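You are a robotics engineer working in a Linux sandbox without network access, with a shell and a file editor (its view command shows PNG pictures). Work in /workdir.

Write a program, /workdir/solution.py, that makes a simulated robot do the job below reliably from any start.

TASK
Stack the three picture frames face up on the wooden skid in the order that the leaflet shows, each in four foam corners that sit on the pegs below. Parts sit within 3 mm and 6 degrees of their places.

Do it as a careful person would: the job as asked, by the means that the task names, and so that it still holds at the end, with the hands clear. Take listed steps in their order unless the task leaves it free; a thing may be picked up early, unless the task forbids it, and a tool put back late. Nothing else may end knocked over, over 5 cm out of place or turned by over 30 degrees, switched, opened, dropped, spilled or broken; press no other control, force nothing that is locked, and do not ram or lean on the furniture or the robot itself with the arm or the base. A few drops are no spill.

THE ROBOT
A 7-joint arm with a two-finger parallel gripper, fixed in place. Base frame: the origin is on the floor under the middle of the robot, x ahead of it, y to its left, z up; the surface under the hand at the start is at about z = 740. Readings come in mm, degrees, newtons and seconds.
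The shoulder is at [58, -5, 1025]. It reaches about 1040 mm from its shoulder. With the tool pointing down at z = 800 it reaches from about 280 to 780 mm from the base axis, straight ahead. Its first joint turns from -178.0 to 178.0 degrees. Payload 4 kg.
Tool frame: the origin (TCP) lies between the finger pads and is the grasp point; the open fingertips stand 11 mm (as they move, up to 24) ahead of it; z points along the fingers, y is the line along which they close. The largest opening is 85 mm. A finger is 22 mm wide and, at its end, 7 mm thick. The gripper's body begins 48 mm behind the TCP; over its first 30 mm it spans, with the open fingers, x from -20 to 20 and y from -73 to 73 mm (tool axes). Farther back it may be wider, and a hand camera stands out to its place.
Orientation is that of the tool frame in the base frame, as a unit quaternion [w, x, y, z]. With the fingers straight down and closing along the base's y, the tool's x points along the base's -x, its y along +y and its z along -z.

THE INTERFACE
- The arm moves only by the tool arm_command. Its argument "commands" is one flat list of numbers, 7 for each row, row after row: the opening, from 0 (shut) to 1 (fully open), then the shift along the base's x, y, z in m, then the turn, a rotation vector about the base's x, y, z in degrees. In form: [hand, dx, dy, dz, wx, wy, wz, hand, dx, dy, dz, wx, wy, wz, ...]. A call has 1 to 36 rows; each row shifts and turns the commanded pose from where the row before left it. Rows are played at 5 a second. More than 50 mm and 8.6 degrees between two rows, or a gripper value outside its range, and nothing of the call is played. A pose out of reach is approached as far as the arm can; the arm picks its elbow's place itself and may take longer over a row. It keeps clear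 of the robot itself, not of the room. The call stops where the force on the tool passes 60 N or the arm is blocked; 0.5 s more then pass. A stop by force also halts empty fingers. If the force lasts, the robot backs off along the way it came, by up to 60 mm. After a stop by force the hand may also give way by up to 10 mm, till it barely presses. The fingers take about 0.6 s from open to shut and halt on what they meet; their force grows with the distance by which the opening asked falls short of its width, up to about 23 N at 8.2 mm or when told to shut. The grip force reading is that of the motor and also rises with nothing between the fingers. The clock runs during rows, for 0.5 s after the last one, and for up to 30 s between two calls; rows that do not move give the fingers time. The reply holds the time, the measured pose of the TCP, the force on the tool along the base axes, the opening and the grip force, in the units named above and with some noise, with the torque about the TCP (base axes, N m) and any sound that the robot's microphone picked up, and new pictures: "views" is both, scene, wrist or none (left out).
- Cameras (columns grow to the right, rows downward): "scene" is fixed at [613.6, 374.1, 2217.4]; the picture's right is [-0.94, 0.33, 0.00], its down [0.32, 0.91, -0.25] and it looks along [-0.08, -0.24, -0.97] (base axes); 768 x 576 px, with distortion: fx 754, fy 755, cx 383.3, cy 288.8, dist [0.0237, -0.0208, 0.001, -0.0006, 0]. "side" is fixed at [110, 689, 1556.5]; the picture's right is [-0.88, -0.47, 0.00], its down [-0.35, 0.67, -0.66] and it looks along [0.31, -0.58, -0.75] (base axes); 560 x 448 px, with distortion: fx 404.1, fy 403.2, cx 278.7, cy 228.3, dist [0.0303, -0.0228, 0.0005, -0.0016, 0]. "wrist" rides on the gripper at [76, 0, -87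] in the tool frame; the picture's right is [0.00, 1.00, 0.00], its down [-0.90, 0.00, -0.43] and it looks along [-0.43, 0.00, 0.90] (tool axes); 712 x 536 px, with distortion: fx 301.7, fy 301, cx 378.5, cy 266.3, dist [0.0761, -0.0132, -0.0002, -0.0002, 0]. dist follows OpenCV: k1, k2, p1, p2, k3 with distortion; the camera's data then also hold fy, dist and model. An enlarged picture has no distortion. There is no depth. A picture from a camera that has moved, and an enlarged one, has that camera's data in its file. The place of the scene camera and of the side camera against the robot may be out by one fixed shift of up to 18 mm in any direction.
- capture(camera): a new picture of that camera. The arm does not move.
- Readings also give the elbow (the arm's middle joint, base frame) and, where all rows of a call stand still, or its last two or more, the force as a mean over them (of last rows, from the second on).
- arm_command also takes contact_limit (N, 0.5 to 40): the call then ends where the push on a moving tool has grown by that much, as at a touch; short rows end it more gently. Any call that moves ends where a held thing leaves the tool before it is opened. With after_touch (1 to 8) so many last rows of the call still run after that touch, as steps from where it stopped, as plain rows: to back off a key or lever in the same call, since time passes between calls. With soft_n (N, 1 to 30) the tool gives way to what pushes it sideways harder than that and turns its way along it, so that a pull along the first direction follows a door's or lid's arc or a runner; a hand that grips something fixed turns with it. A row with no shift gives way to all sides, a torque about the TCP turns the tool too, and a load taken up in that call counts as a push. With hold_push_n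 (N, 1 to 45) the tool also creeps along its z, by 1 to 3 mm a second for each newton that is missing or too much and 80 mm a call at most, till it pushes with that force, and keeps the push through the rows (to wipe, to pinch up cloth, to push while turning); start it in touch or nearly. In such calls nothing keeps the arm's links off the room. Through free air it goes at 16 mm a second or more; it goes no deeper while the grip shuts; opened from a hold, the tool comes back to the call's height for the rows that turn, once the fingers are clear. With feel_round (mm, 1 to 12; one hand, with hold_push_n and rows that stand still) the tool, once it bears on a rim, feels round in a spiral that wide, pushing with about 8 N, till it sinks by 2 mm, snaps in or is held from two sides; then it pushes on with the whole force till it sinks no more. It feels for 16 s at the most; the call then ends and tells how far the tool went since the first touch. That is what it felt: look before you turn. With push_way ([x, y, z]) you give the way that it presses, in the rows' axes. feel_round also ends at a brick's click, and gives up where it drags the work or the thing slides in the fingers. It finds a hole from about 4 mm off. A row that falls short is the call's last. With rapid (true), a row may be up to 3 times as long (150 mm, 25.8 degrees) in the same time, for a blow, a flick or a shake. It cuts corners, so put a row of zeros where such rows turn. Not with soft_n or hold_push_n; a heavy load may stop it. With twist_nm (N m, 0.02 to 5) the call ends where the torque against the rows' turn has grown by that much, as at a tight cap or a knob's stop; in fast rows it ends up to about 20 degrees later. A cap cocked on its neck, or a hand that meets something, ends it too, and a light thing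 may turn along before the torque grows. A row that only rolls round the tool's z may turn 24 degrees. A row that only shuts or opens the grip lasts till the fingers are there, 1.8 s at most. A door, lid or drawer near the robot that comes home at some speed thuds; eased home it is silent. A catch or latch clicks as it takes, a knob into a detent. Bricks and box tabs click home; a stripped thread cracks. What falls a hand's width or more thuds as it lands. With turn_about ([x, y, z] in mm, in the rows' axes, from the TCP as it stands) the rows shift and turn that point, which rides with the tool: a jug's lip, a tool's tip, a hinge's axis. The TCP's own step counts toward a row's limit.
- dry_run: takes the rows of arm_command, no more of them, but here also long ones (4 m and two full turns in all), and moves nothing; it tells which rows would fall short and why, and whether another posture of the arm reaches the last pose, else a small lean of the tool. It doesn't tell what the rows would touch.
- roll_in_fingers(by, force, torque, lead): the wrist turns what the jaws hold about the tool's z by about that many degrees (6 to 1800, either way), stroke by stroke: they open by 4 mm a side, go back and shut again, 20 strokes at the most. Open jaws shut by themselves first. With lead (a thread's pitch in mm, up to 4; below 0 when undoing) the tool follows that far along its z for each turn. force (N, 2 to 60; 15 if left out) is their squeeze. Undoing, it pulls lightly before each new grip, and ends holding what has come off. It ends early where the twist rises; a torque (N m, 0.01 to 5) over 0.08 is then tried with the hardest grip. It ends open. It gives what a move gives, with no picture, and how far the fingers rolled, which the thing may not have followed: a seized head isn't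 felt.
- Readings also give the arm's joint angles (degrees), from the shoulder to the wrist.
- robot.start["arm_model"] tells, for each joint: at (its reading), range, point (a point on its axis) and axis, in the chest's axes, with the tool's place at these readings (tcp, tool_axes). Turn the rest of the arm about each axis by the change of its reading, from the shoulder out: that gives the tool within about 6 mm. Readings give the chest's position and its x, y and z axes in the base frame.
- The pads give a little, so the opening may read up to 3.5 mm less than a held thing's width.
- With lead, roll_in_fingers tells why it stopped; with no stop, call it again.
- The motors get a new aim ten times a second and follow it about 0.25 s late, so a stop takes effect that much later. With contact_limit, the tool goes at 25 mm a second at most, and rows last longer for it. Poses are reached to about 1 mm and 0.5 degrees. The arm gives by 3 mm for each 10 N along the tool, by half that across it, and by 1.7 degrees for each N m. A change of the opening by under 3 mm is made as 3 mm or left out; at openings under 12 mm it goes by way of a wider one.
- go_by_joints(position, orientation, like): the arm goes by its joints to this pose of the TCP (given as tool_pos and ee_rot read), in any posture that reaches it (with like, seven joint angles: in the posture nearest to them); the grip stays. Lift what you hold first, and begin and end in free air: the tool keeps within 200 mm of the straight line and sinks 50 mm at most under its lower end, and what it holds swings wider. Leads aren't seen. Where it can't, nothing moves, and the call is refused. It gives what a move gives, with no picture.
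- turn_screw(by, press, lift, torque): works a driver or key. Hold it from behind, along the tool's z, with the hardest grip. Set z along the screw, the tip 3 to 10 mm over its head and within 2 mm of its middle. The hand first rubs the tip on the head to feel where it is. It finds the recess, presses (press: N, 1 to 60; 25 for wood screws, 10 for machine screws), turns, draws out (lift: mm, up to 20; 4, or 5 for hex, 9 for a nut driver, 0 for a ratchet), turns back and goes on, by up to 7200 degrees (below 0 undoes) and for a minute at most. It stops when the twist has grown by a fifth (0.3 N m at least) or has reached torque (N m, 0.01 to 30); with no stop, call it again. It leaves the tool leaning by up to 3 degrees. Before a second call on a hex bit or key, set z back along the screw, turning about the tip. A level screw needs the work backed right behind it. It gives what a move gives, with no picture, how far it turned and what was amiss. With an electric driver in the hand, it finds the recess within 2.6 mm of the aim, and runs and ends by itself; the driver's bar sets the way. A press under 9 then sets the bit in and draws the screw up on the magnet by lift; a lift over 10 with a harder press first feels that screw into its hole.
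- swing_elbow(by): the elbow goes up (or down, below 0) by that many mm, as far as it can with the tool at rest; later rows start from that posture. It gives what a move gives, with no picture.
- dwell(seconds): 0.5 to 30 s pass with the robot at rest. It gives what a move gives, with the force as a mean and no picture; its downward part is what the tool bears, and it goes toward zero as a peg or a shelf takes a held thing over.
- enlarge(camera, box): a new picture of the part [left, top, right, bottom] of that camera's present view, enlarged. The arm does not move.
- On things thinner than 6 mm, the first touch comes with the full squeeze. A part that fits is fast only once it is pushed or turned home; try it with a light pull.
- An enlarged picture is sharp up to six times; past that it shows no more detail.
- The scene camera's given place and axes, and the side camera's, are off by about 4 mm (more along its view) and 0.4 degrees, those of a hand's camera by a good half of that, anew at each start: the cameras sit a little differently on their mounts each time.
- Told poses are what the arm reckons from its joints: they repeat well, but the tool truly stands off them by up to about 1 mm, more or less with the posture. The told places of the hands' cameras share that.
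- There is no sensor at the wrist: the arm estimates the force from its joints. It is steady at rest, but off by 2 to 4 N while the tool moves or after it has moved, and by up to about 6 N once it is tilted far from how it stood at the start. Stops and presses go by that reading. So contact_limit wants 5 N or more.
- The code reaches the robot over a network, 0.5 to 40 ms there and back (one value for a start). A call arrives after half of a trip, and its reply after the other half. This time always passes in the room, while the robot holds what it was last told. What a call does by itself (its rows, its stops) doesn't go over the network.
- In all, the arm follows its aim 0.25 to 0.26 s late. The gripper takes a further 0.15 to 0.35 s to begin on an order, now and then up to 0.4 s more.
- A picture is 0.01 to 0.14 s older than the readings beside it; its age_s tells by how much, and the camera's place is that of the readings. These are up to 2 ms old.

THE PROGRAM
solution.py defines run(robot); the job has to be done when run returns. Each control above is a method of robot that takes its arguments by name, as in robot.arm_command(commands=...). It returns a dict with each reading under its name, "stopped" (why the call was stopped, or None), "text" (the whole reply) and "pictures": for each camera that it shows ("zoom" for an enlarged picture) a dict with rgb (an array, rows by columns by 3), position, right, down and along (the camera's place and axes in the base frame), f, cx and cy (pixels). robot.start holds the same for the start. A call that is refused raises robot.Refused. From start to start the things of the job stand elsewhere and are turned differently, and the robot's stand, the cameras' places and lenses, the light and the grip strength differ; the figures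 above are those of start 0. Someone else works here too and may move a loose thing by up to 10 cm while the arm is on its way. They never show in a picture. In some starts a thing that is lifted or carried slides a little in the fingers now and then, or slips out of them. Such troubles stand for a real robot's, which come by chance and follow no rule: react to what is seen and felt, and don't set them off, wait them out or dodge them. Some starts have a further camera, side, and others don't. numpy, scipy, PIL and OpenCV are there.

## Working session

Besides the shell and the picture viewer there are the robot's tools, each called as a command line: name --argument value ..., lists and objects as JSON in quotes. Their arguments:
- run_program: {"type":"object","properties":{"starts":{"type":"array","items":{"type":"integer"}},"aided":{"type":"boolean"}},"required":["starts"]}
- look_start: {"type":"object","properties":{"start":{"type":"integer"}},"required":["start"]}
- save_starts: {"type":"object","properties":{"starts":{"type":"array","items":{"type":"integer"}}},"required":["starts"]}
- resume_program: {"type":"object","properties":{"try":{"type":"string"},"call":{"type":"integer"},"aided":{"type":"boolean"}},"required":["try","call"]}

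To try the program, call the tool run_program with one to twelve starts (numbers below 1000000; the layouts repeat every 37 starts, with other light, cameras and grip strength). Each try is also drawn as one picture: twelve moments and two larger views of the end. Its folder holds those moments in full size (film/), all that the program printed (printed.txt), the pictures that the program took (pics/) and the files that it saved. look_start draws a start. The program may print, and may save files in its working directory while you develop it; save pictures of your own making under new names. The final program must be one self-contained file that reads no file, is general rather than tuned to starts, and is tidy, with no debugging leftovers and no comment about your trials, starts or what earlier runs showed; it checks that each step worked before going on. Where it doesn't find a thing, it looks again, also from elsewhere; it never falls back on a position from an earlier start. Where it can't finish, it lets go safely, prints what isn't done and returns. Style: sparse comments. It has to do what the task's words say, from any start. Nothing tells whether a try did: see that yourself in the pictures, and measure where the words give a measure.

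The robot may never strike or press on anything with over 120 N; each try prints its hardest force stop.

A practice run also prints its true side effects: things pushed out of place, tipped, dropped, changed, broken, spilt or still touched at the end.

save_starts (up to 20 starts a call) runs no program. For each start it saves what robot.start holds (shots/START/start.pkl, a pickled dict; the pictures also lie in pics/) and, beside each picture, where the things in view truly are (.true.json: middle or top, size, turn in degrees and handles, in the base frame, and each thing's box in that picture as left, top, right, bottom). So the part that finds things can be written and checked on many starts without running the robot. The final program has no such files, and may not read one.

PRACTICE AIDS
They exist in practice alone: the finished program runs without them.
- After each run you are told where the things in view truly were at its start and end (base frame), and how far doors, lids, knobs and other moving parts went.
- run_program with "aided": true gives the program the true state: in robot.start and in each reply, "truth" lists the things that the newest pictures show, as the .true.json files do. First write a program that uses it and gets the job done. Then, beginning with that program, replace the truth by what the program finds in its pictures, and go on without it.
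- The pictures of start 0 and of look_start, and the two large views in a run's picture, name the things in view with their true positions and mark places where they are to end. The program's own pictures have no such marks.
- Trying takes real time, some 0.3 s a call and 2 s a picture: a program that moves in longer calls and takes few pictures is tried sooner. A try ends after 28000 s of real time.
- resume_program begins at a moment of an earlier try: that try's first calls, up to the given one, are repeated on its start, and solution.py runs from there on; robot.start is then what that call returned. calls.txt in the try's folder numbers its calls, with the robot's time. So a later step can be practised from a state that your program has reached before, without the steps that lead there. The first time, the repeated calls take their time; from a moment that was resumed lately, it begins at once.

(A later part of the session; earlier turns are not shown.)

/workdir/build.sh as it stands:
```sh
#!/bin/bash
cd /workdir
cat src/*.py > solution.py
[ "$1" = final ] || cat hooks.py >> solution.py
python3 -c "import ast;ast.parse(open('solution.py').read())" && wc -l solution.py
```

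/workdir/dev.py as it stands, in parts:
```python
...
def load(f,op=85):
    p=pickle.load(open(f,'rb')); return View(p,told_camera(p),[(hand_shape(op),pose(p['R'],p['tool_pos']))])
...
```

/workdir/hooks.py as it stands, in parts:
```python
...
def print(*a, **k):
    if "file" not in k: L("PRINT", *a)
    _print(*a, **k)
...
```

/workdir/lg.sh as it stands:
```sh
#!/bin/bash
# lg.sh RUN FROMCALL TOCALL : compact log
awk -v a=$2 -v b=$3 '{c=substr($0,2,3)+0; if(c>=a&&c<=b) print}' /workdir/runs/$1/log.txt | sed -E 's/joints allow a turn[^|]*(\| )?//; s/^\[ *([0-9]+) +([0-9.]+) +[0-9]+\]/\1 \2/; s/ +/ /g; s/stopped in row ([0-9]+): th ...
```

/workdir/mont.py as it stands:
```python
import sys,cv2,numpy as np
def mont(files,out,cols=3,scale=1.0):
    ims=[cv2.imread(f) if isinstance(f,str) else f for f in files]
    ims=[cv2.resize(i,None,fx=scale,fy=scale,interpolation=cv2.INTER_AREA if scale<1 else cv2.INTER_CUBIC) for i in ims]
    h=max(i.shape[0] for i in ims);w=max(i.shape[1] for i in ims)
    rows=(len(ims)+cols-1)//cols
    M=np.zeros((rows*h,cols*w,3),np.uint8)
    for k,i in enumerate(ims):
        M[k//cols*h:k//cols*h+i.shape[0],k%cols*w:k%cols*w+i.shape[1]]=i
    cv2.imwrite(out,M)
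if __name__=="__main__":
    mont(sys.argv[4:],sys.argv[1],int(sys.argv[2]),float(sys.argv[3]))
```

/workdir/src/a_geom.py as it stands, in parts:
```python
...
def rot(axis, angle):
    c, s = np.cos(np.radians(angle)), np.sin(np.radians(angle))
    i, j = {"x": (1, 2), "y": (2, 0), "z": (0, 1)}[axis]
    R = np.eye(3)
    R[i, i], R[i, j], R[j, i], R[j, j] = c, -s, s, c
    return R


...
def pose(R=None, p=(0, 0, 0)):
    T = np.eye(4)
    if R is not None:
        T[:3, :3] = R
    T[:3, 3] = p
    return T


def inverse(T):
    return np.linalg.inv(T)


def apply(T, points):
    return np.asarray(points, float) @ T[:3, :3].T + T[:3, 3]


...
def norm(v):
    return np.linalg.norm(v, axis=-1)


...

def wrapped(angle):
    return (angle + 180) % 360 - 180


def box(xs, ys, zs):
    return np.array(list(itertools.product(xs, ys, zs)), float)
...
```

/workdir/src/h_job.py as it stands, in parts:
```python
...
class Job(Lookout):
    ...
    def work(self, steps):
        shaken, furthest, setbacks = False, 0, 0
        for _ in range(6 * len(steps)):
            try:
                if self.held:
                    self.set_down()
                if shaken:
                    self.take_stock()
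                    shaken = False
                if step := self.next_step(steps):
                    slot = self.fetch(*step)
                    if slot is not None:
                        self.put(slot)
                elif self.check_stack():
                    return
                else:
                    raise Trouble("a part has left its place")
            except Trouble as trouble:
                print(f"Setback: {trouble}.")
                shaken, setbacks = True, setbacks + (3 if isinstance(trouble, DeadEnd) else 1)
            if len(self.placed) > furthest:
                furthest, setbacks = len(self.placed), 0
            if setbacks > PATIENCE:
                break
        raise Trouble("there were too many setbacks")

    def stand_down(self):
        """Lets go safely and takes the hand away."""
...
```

View /workdir/runs/015_start47/film.png

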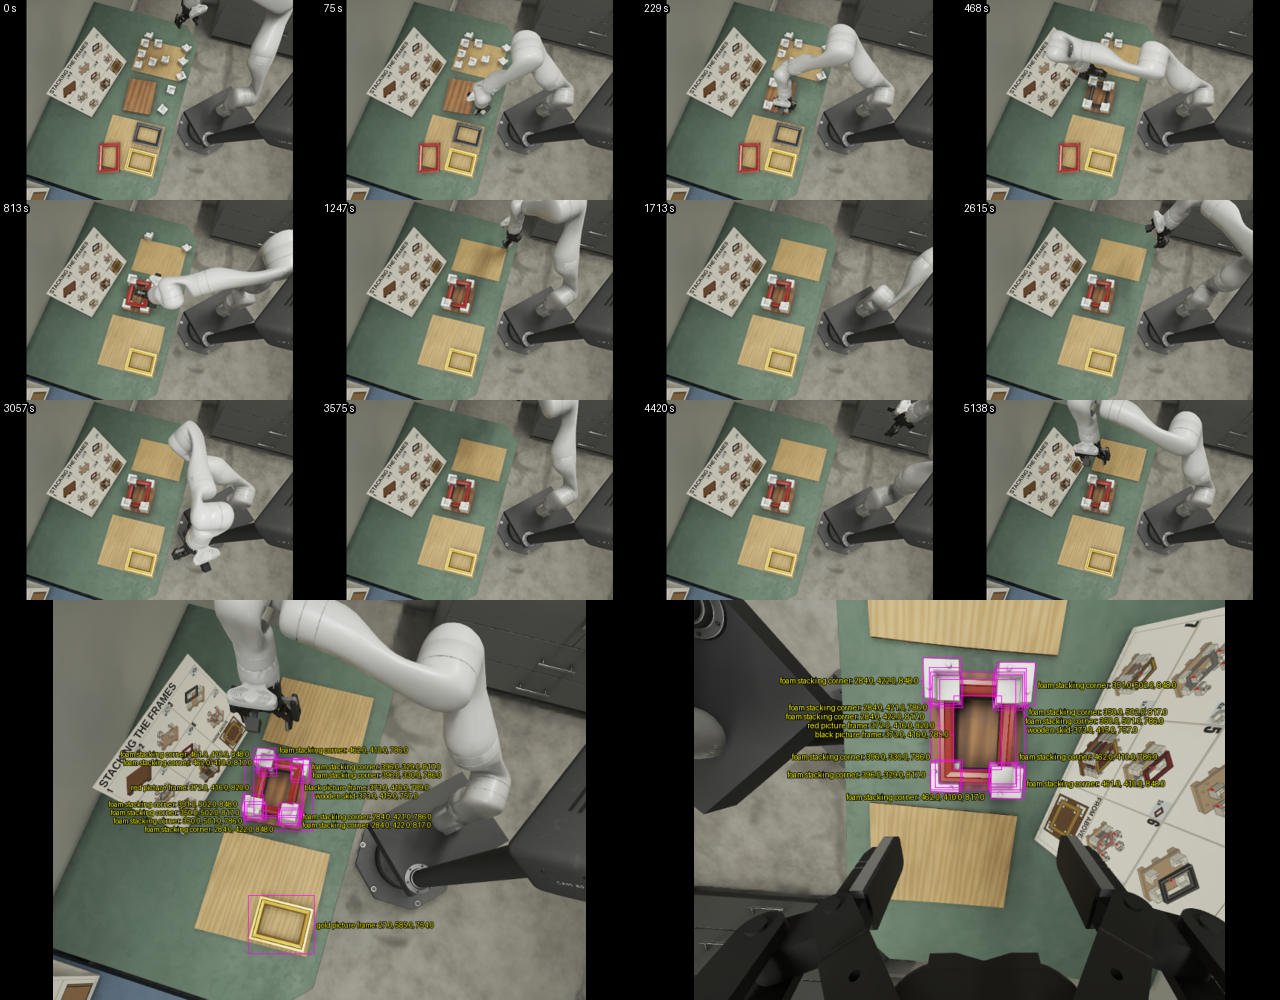

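```bash
cd /workdir && ./lg.sh 015_start47 366 392 | cut -c1-190 | head -70; ls runs/015_start47 | grep -v "^v[0-9]" ; cat measure2.py | head -50; cat dev.py | head -60
```

```text
366 692.0 . a 5 [645.7 150.2 834. ] F [1.2, -1.1, -1.1] op 47.3 10.6 [ 23 52 18 67 -16 64 49] 
366 692.0 > put [ 71.8 -51.8 62. ] yaw 90.0 tilt 0.0
367 697.3 . a 23 [374.7 480.4 911.3] F [0.5, -0.5, 0.0] op 47.3 10.7 [55 42 -3 70 2 68 82] 
369 697.3 fit measure_held v 126 sup 0.74 share 0.52 [385. 471.6 883.8] yaw -128.8 tilt 0.6 d [-0.6 0.1 0.8 0.5 0.4 0.4]
369 697.3 fit measure_stack v 125 sup 0.58 share 0.29 [373.5 414.5 767.6] yaw 141.0 tilt 0.0 d [-0.1 0.6 0.6 -0. 0. 0.1]
369 697.3 fit find_seat v 126 sup 0.82 share 0.16 [351.4 500.9 798.6] yaw -129.0 tilt 0.0 d [ 1. 0.9 -0.1 0. 0. 0. ]
369 697.3 > press_home [351.4 500.9 829.6] yaw -129.0 tilt 0.0
370 698.5 . a 2 [374.8 480. 917.3] F [1.1, -0.2, -0.6] op 47.3 10.9 [55 42 -3 69 2 69 82] 
371 700.2 . a 6 [277. 369.9 917.3] F [0.7, -0.3, -2.8] op 47.3 10.7 [ 55 24 -6 101 3 54 78] 
372 701.7 . a 5 [297.7 427.2 916.7] F [0.3, 0.3, -0.2] op 63.9 0.1 [58 31 -4 89 3 60 78] 
373 703.0 . a 4 [297.8 427.1 917.2] F [0.3, 0.2, -0.1] op 63.9 0.2 [58 31 -4 89 3 60 78] heard: thud
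373 703.0 INJECT dropped corner level 11 aim [45. 68.4 0. ]
373 703.0 ! TROUBLE in put the corner slipped out of the fingers
373 703.0 PRINT Setback: the corner slipped out of the fingers.
373 703.0 > take_stock
374 704.2 . a 3 [297.3 427.3 977.6] F [1.5, -0.5, -0.3] op 63.9 0.0 [58 28 -5 83 2 69 78] 
375 705.9 . a 4 [297.3 427.3 977.6] F [1.5, -0.5, -0.3] op 84.8 0.0 [58 28 -5 83 2 69 78] 
375 705.9 > look_around [297.8 427.1 917.2]
376 707.6 . a 6 [ 312.8 328.4 1011.8] F [0.1, 0.3, 0.2] op 84.8 0.1 [ 32 8 -10 108 -16 52 119] 
376 707.6 > scan
377 707.6 missing {'corner': 1} 
378 716.3 . a 33 [248.5 487.3 993.3] F [0.7, -0.9, -2.0] op 84.8 0.0 [100 43 29 66 12 86 -98] 
379 718.3 . go_by 0 [248.1 487. 993.3] F [0.8, -0.3, -2.1] op 84.8 0.0 [ 86 41 2 65 28 90 -110] 
379 718.3 > scan
380 718.3 fit wide_search v 128 sup 0.27 share 0.88 [389.1 416.6 748.3] yaw 142.8 tilt 1.0 d [-2.1 2.1 2.3 -0.2 -0.9 1.8]
380 718.3 missing {'corner': 1} 
381 727.0 . a 32 [ 384.8 456.3 1008.3] F [1.3, -0.3, -0.7] op 84.8 0.0 [ 40 56 -44 35 25 110 84] 
381 727.0 > scan
382 727.0 fit wide_search v 129 sup 0.39 share 0.86 [382.1 411.2 742.6] yaw 141.1 tilt 2.0 d [ 4. 0.7 -3.4 0.7 -1.9 0.1]
383 727.0 best tumbled_fits v 130 C sup 0.31 share 0.55 [102.5 285.3 764.8] yaw -132.5 tilt 89.7
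383 727.0 best tumbled_fits v 130 C sup 0.45 share 0.55 [112.1 313.4 769.6] yaw -172.7 tilt 55.8
384 727.0 best tumbled_fits v 131 C sup 0.37 share 0.65 [230. 156.9 774.5] yaw 0.2 tilt 146.7
384 727.0 best tumbled_fits v 131 C sup 0.49 share 0.64 [208.3 179.9 785. ] yaw -44.0 tilt 112.7
384 727.0 missing {'corner': 1} 
385 761.3 . a 32 [ 410.3 404.7 1039.7] F [2.5, 1.0, 0.1] op 84.8 0.1 [ 38 36 -7 59 -9 90 -96] 
385 761.3 > scan
387 761.3 best tumbled_fits v 133 C sup 0.28 share 0.25 [484.7 331.3 768.2] yaw 50.9 tilt 89.2
387 761.3 best tumbled_fits v 133 C sup 0.43 share 0.45 [470.4 325.1 784.9] yaw -133.1 tilt 134.9
388 761.3 best tumbled_fits v 134 C sup 0.38 share 0.65 [176.3 268.3 782.3] yaw -173.1 tilt 151.5
388 761.3 best tumbled_fits v 134 C sup 0.47 share 0.67 [161.8 244.6 787. ] yaw 174.3 tilt 105.6
388 761.3 missing {'corner': 1} 
389 785.2 . a 31 [ 352.8 398.8 1007.3] F [2.4, 0.3, -0.3] op 84.8 0.0 [ 18 40 -58 75 23 80 79] 
390 786.4 . a 3 [ 351.7 398.6 1055. ] F [1.4, 1.5, -1.6] op 84.8 0.0 [ 18 38 -58 69 21 87 80] 
391 789.7 . go_by 0 [ 351.5 398.3 1054.7] F [0.9, -0.8, 0.0] op 84.8 0.1 [ 48 27 0 70 -10 85 104] 
392 790.8 . a 3 [ 352.6 399. 1007.8] F [1.3, 0.1, -0.4] op 84.8 0.0 [ 47 28 0 77 -10 77 105] 
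392 790.8 > scan
calls.txt
film
film.png
log.txt
pics
printed.txt
solution.py
from measure import *
np.set_printoptions(suppress=True)
def frame(p):
    s=Shape(4.07)
    prof=[(0,0),(0,15),(1,16),(22,8),(22,0)]
    for k in range(4): s.add_solid(np.array([ring(80-d,60-d,z)[k+j] for d,z in prof for j in(0,1)]))
    prof=[(0,0),(0,15),(1,16),(6,16),(6,0)]
    for k in range(4): s.add_solid(np.array([ring(80-d,60-d,z)[k+j] for d,z in prof for j in(0,1)]))
    s.add_edges(ring(80,60,0),.5); s.add_edges(ring(80,60,15.01)); s.add_edges(ring(79,59,16.01),.5)
    for i in '1234': s.add_edges(ring(80-p['d'+i],60-p['d'+i],p['z'+i]))
    return s
it=[(f,pose(rot('z',y),[a,b,746])) for n,a,b,y in(('black',382,247,3),('gold',380,434,86),('red',567,391,-161)) for f in sorted(glob.glob(D+n+'*'))]
go(frame,dict(d1=7,z1=16,d2=9,z2=14,d3=17,z3=12,d4=22,z4=10.5),it,'v/c.png')
a=pickle.load(open(D+'black_24.pkl','rb'))['rgb'][60:200,90:260,::-1]
b=pickle.load(open(D+'fheld_35.pkl','rb'))['rgb'][90:230,270:440,::-1]
c=pickle.load(open(D+'gold_27.pkl','rb'))['rgb'][10:150,180:350,::-1]
d=pickle.load(open(D+'gold_29.pkl','rb'))['rgb'][310:450,130:300,::-1]
mont([a,b,c,d],'v/b.png',2,4)
import pickle,glob,sys,json,time
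for f in sorted(glob.glob('/workdir/src/*.py')): exec(compile(open(f).read(),f,'exec'))
from mont import mont
np.set_printoptions(suppress=True,precision=2,linewidth=200)
def truth(s):
    T={}
    for f in glob.glob(f'/workdir/shots/{s}/pics/*.true.json'):
        for t in json.load(open(f))['things']: T[(t['name'],tuple(t['centre']))]=t
    return list(T.values())
def load(f,op=85):
    p=pickle.load(open(f,'rb')); return View(p,told_camera(p),[(hand_shape(op),pose(p['R'],p['tool_pos']))])
def shape_of(n): return CORNER if n=='corner' else FRAME
def lv(run,n):
    d=pickle.load(open(f'/workdir/runs/{run}/v{n:03d}.pkl','rb')); p=d['pic']; p['rgb']=cv2.imdecode(p['png'],1)
    v=View(p,d['camera'],[(hand_shape(round(d['opening'])),d['tool'])]); v.d=d; v.tool=d['tool']; v.st=d['state']; v.n=n; return v
def bench(v):
    class A: pass
    a=A(); a.tool=v.tool; a.opening=v.d['opening']; a.mount=v.d['mount']; a.look=lambda: v; a.zoom=lambda p: v
    a.viewpoint=lambda *x: Arm.viewpoint(a,*x)
    b=Job(a); st=v.st
    b.loose=[Thing(shape_of(n),T,n) for n,T in st['loose']]
    if st['stack'] is not None: b.stack=Thing(SKID,st['stack'],'skid')
    if st['leaflet'] is not None: b.leaflet=Thing(LEAFLET,st['leaflet'],'leaflet')
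    if st['placed']: b.set_placed([Thing(shape_of(n),T,n) for n,T in st['placed']])
    if st['held']: b.held=Thing(shape_of(st['held']),None,st['held']); b.in_hand=st['in_hand']; b.grasp=Grasp(inverse(b.in_hand),st['width'],st["width"]+16,st["width"]-3,np.round(inverse(b.in_hand)[:3,1])*(st['held']=='corner'),0)
    return b
def dots(im,view,P,col,sc=1,r=1.5):
    for (u,v) in view.project(P): cv2.circle(im,(int(((u+.5)*sc-.5)*16),int(((v+.5)*sc-.5)*16)),int(r*16),col,-1,cv2.LINE_AA,4)
def draw(view,shape,T,others=(),sc=1,im=None,r=1.2):
    if im is None: im=cv2.resize(view.rgb[:,:,::-1],None,fx=sc,fy=sc,interpolation=cv2.INTER_CUBIC)
    m=EdgeMatch(view,shape,T,1.5,others); P,_,_,tr=m.pair(T,.5)
    dots(im,view,P[tr>.3],(255,0,0),sc,r); dots(im,view,P[tr<=.3],(0,0,255),sc,r)
    return im
def show(run,ns,out='/workdir/v/a.png',cols=3,scale=.8,over=True):
    ims=[]
    for n in ns:
        v=lv(run,n); b=bench(v); im=v.rgb[:,:,::-1].copy()
        if over:
            for t in [*b.loose,b.stack]:
                if t: draw(v,t.shape,t.T,b.screens(t),im=im)
            if b.held: draw(v,b.held.shape,v.tool@b.in_hand,im=im)
        cv2.putText(im,f'{n} call {v.d["call"]}',(5,20),0,.7,(255,0,255),2); ims.append(im)
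    mont(ims,out,cols,scale)
if __name__=='__main__':
    a=sys.argv[1:]; over='-r' not in a; a=[x for x in a if x!='-r']
    show(a[0],[int(x) for x in a[1:]],over=over,cols=3 if len(a)-1 not in (2,4) else 2)
```

```bash
cd /workdir && cat > t27.py <<'EOF'
import pickle,glob
f=sorted(glob.glob('runs/015_start49/v*.pkl'))[-1]
d=pickle.load(open(f,'rb'))
t=d['truth']
print(type(t), len(t))
for x in (t if isinstance(t,list) else t.get('things',t))[:4]: print(x)
EOF
python3 t27.py; cat tab.py | head -40; ls runs
```

```text
<class 'list'> 16
{'name': 'wooden skid', 'centre': [423.0, 303.0, 757.0], 'size': [210.0, 170.0, 34.0], 'yaw': -45.0, 'tilt': 0, 'foot_top_z': [740.0, 774.0]}
{'name': 'foam stacking corner', 'centre': [335.0, 317.0, 786.0], 'size': [48.0, 48.0, 38.0], 'yaw': -45.0, 'tilt': 0, 'foot_top_z': [767.0, 805.0]}
{'name': 'foam stacking corner', 'centre': [334.0, 317.0, 848.0], 'size': [48.0, 48.0, 38.0], 'yaw': -45.0, 'tilt': 0, 'foot_top_z': [829.0, 867.0]}
{'name': 'foam stacking corner', 'centre': [436.0, 215.0, 848.0], 'size': [48.0, 48.0, 38.0], 'yaw': 48.0, 'tilt': 0, 'foot_top_z': [829.0, 867.0]}
import re,sys,numpy as np
for run in sys.argv[1:]:
    L=open(f'runs/{run}/log.txt').read().split('\n'); i=0; out=[]
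    for i,l in enumerate(L):
        if '> press_home' in l:
            seat=np.array(re.search(r'\[([^\[\]]*)\] yaw',l).group(1).split(),float)
            j=i+1
            while j<len(L) and '< press_home' not in L[j] and 'TROUBLE' not in L[j]: j+=1
            moves=[x for x in L[i:j] if '. arm_c' in x]; fit=[x for x in L[i:j] if 'fit measure_held' in x]
            P=[np.array(re.search(r'arm_c \d+ \[([^\]]*)\]',m).group(1).split(),float) for m in moves]
            if not fit or len(P)<3: print(l[:20],'early',L[j][20:50]); continue
            h=np.array(re.search(r'share \S+ \[([^\]]*)\]',fit[-1]).group(1).split(),float)
            end=h+P[-1]-P[1]; m=moves[-1]
            print(l[:5],seat,'end-seat',np.round(end-seat,1),re.search(r'F (\[[^\]]*\]) op (\S+)',m).groups(),re.search(r'op (\S+)',moves[1]).group(1),'TOUCH' if 'stopped in' in m else '',L[j].split()[-1], len(moves))
002_start0
003_start0
004_start0
004_start1
004_start10
004_start11
004_start2
004_start3
004_start4
004_start5
004_start6
004_start7
004_start8
004_start9
005_start0
006_start1
006_start2
006_start3
007_start0
008_start1
008_start2
008_start3
008_start4
008_start5
008_start6
009_start5
009_start6
010_start10
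010_start11
010_start2
010_start3
010_start5
010_start7
010_start8
010_start9
011_start12
011_start13
011_start14
011_start15
011_start16
011_start17
011_start18
011_start19
012_start37
012_start38
012_start39
012_start41
012_start43
012_start44
013_start37
013_start39
013_start41
013_start43
014_start41
014_start45
014_start46
014_start49
015_start47
015_start49
015_start52
```

```bash
cd /workdir && cat > t27.py <<'EOF'
from dev import *
rows=[]
for run in sorted(glob.glob('runs/0*')):
    fs=sorted(glob.glob(run+'/v*.pkl'),key=lambda f:int(f.split('/v')[-1][:-4]))
    if not fs: continue
    try: d=pickle.load(open(fs[-1],'rb'))
    except Exception as e: continue
    if not isinstance(d,dict) or not d.get('truth') or 'Done' not in open(run+'/printed.txt').read(): continue
    t=d['truth']; sk=[x for x in t if 'skid' in x['name']]
    if not sk: continue
    sk=sk[0]; S=pose(rot('z',sk['yaw']),[*sk['centre'][:2],767])
    out=[]
    for x in t:
        p=apply(inverse(S),x['centre'])
        if 'corner' in x['name']:
            e=(np.abs(p[:2])-[71.8,51.8]); lvl=int(round((p[2]-19)/31)); dy=(x['yaw']-sk['yaw']+45)%90-45
            rows.append((lvl,*e,norm(e),dy)); out.append(f"c{lvl}:{norm(e):.1f}/{dy:.0f}")
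        elif 'frame' in x['name']: out.append(f"F{p[2]:.0f}:{norm(p[:2]):.1f}")
    print(run,' '.join(sorted(out)))
r=np.array(rows)
for l in range(3):
    q=r[r[:,0]==l]; print(l,len(q),'mean out',q[:,1:3].mean(0),'sd',q[:,1:3].std(0),'max',q[:,3].max(),'yaw',np.abs(q[:,4]).max())
EOF
python3 t27.py
```

```text
runs/012_start38 F22:1.0 F53:1.0 F84:0.0 c0:0.2/1 c0:0.9/-1 c0:1.2/0 c0:1.6/1 c1:0.2/0 c1:1.2/1 c1:1.2/1 c1:1.2/1 c2:0.8/0 c2:1.2/1 c2:1.2/1 c2:1.5/1
runs/012_start44 F22:0.0 F53:1.0 F84:0.0 c0:0.4/0 c0:0.6/0 c0:1.0/0 c0:1.5/0 c1:0.4/0 c1:0.9/0 c1:1.0/1 c1:1.6/-1 c2:0.4/0 c2:0.6/0 c2:1.0/1 c2:1.6/-1
runs/013_start37 F22:1.0 F53:1.0 F84:0.0 c0:1.0/-1 c0:1.2/0 c0:1.3/0 c0:1.6/0 c1:0.5/0 c1:1.0/0 c1:1.6/0 c1:2.0/0 c2:0.5/0 c2:1.0/0 c2:1.2/0 c2:1.6/0
runs/013_start39 F22:0.0 F53:1.4 F84:1.0 c0:0.5/0 c0:1.1/0 c0:1.2/-1 c0:1.2/0 c1:0.5/-1 c1:1.2/0 c1:2.1/0 c1:2.1/0 c2:1.5/0 c2:2.1/-1 c2:2.1/0 c2:2.1/0
runs/014_start41 F22:0.0 F53:1.0 F84:1.0 c0:0.3/0 c0:0.7/-1 c0:0.9/0 c0:1.8/0 c1:0.9/0 c1:1.1/-1 c1:1.1/-1 c1:1.8/0 c2:0.3/-1 c2:0.9/1 c2:1.1/-1 c2:1.8/2
runs/014_start46 F22:1.4 F53:2.0 F84:2.2 c0:0.8/0 c0:0.9/0 c0:1.1/0 c0:1.2/0 c1:0.9/0 c1:1.1/0 c1:1.8/0 c1:2.2/0 c2:0.9/1 c2:1.8/0 c2:1.9/-1 c2:2.2/0
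runs/015_start49 F22:2.0 F53:1.4 F84:1.4 c0:0.6/0 c0:0.6/0 c0:0.6/0 c0:0.6/1 c1:0.6/0 c1:0.6/3 c1:1.6/0 c1:1.6/0 c2:1.3/3 c2:1.6/0 c2:1.6/1 c2:2.6/0
runs/015_start52 F22:1.0 F53:1.0 F84:1.0 c0:0.4/0 c0:0.6/0 c0:0.6/0 c0:1.0/0 c1:0.4/0 c1:0.6/0 c1:1.0/1 c1:1.6/0 c2:0.6/0 c2:1.0/0 c2:1.0/1 c2:1.8/0
0 32 mean out [0.26 0.36] sd [0.61 0.66] max 1.7911992230261822 yaw 1.0
1 32 mean out [0.51 0.51] sd [0.74 0.77] max 2.186657307884745 yaw 3.0
2 32 mean out [0.47 0.5 ] sd [0.97 0.83] max 2.605481663191018 yaw 3.0
```

```bash
cd /workdir && cat > unused.py <<'EOF'
import ast,collections,glob
src=''.join(open(f).read() for f in sorted(glob.glob('src/*.py')))
t=ast.parse(src)
loads=collections.Counter()
for n in ast.walk(t):
    if isinstance(n,ast.Name) and isinstance(n.ctx,ast.Load): loads[n.id]+=1
    if isinstance(n,ast.Attribute) and isinstance(n.ctx,ast.Load): loads[n.attr]+=1
for n in ast.walk(t):
    if isinstance(n,(ast.FunctionDef,ast.ClassDef)) and not loads[n.name] and not n.name.startswith('__'): print('unused def',n.name)
    if isinstance(n,ast.Name) and isinstance(n.ctx,ast.Store) and not loads[n.id] and n.id!='_': print('unused name',n.id,n.lineno)
    if isinstance(n,ast.Attribute) and isinstance(n.ctx,ast.Store) and not loads[n.attr]: print('unused attr',n.attr,n.lineno)
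    if isinstance(n,(ast.Import,ast.ImportFrom)):
        for a in n.names:
            if not loads[a.asname or a.name]: print('unused import',a.name)
    if isinstance(n,ast.FunctionDef):
        used={x.id for x in ast.walk(n) if isinstance(x,ast.Name) and isinstance(x.ctx,ast.Load)}
        for a in n.args.args:
            if a.arg not in used and a.arg!='self': print('unused arg',n.name,a.arg)
        for x in ast.walk(n):
            if isinstance(x,ast.Name) and isinstance(x.ctx,ast.Store) and x.id not in used and x.id!='_': print('unused local',n.name,x.id)
print('longest',max(map(len,src.split('\n'))))
EOF
python3 unused.py; python3 - <<'EOF'
import pickle,glob,json
for s in sorted(glob.glob('/workdir/shots/*/start.pkl'),key=lambda f:int(f.split('/')[-2])):
    d=pickle.load(open(s,'rb')); sk=[t for f in glob.glob(s[:-9]+'pics/*.true.json') for t in json.load(open(f))['things'] if 'skid' in t['name']]
    print(s.split('/')[-2],d['chest position'],d['tool_pos'],sk[0].get('foot_top_z') if sk else None, list(d['pictures']))
EOF
```

```text
unused def wrapped
unused def run
longest 120
0 [-0.1, -0.1, 1025.0] [425.1, -258.2, 988.9] [740.0, 774.0] ['scene', 'wrist', 'side']
1 [-0.2, 0.0, 1024.9] [247.9, 384.0, 1052.9] [740.0, 774.0] ['scene', 'wrist', 'side']
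2 [-0.1, -0.0, 1024.7] [443.8, 158.1, 1042.0] [740.0, 774.0] ['scene', 'wrist', 'side']
3 [-0.1, 0.0, 1024.8] [461.6, -91.8, 1062.6] [740.0, 774.0] ['scene', 'wrist', 'side']
4 [0.1, -0.0, 1024.8] [542.0, -43.2, 1000.9] [740.0, 774.0] ['scene', 'wrist', 'side']
5 [-0.1, 0.1, 1024.8] [60.5, 455.5, 1061.0] [740.0, 774.0] ['scene', 'wrist', 'side']
6 [-0.0, 0.1, 1024.7] [448.2, 101.1, 1049.0] [740.0, 774.0] ['scene', 'wrist', 'side']
7 [-0.0, -0.1, 1024.8] [460.1, 4.4, 1072.7] [740.0, 774.0] ['scene', 'wrist', 'side']
8 [-0.1, 0.2, 1024.7] [312.7, 292.2, 1038.1] [740.0, 774.0] ['scene', 'wrist', 'side']
9 [0.0, -0.1, 1024.7] [171.1, 427.1, 1083.6] [740.0, 774.0] ['scene', 'wrist', 'side']
10 [0.1, 0.1, 1024.8] [155.3, 433.3, 1066.3] [740.0, 774.0] ['scene', 'wrist', 'side']
11 [0.1, -0.1, 1024.8] [457.0, -294.7, 1041.9] [740.0, 774.0] ['scene', 'wrist', 'side']
```

```bash
cd /workdir && cat ed.py && python3 - <<'EOF'
import re
p='/workdir/src/a_geom.py'; s=open(p).read()
s=s.replace('''def wrapped(angle):
    return (angle + 180) % 360 - 180


''','')
open(p,'w').write(s)
p='/workdir/src/h_job.py'; s=open(p).read()
old='''    except Trouble as trouble:
        job.stand_down()
'''
assert old in s
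s=s.replace(old,'''    except (Trouble, ArithmeticError, LookupError, ValueError) as trouble:
        job.stand_down()
''')
open(p,'w').write(s)
EOF
python3 unused.py; grep -n wrapped hooks.py inj_drop.py; ./build.sh
```

```text
def sub(f,a,b,n=1):
    f='/workdir/src/'+f.replace('.py','')+'.py'; s=open(f).read(); assert s.count(a)==n,(f,a,s.count(a)); open(f,'w').write(s.replace(a,b))
def cut(f,a,b,new=''):
    f='/workdir/src/'+f.replace('.py','')+'.py'; s=open(f).read(); assert s.count(a)==1,(f,a,s.count(a)); i=s.index(a); j=s.index(b,i) if b else len(s); open(f,'w').write(s[:i]+new+s[j:])
unused def run
longest 120
1850 solution.py
```

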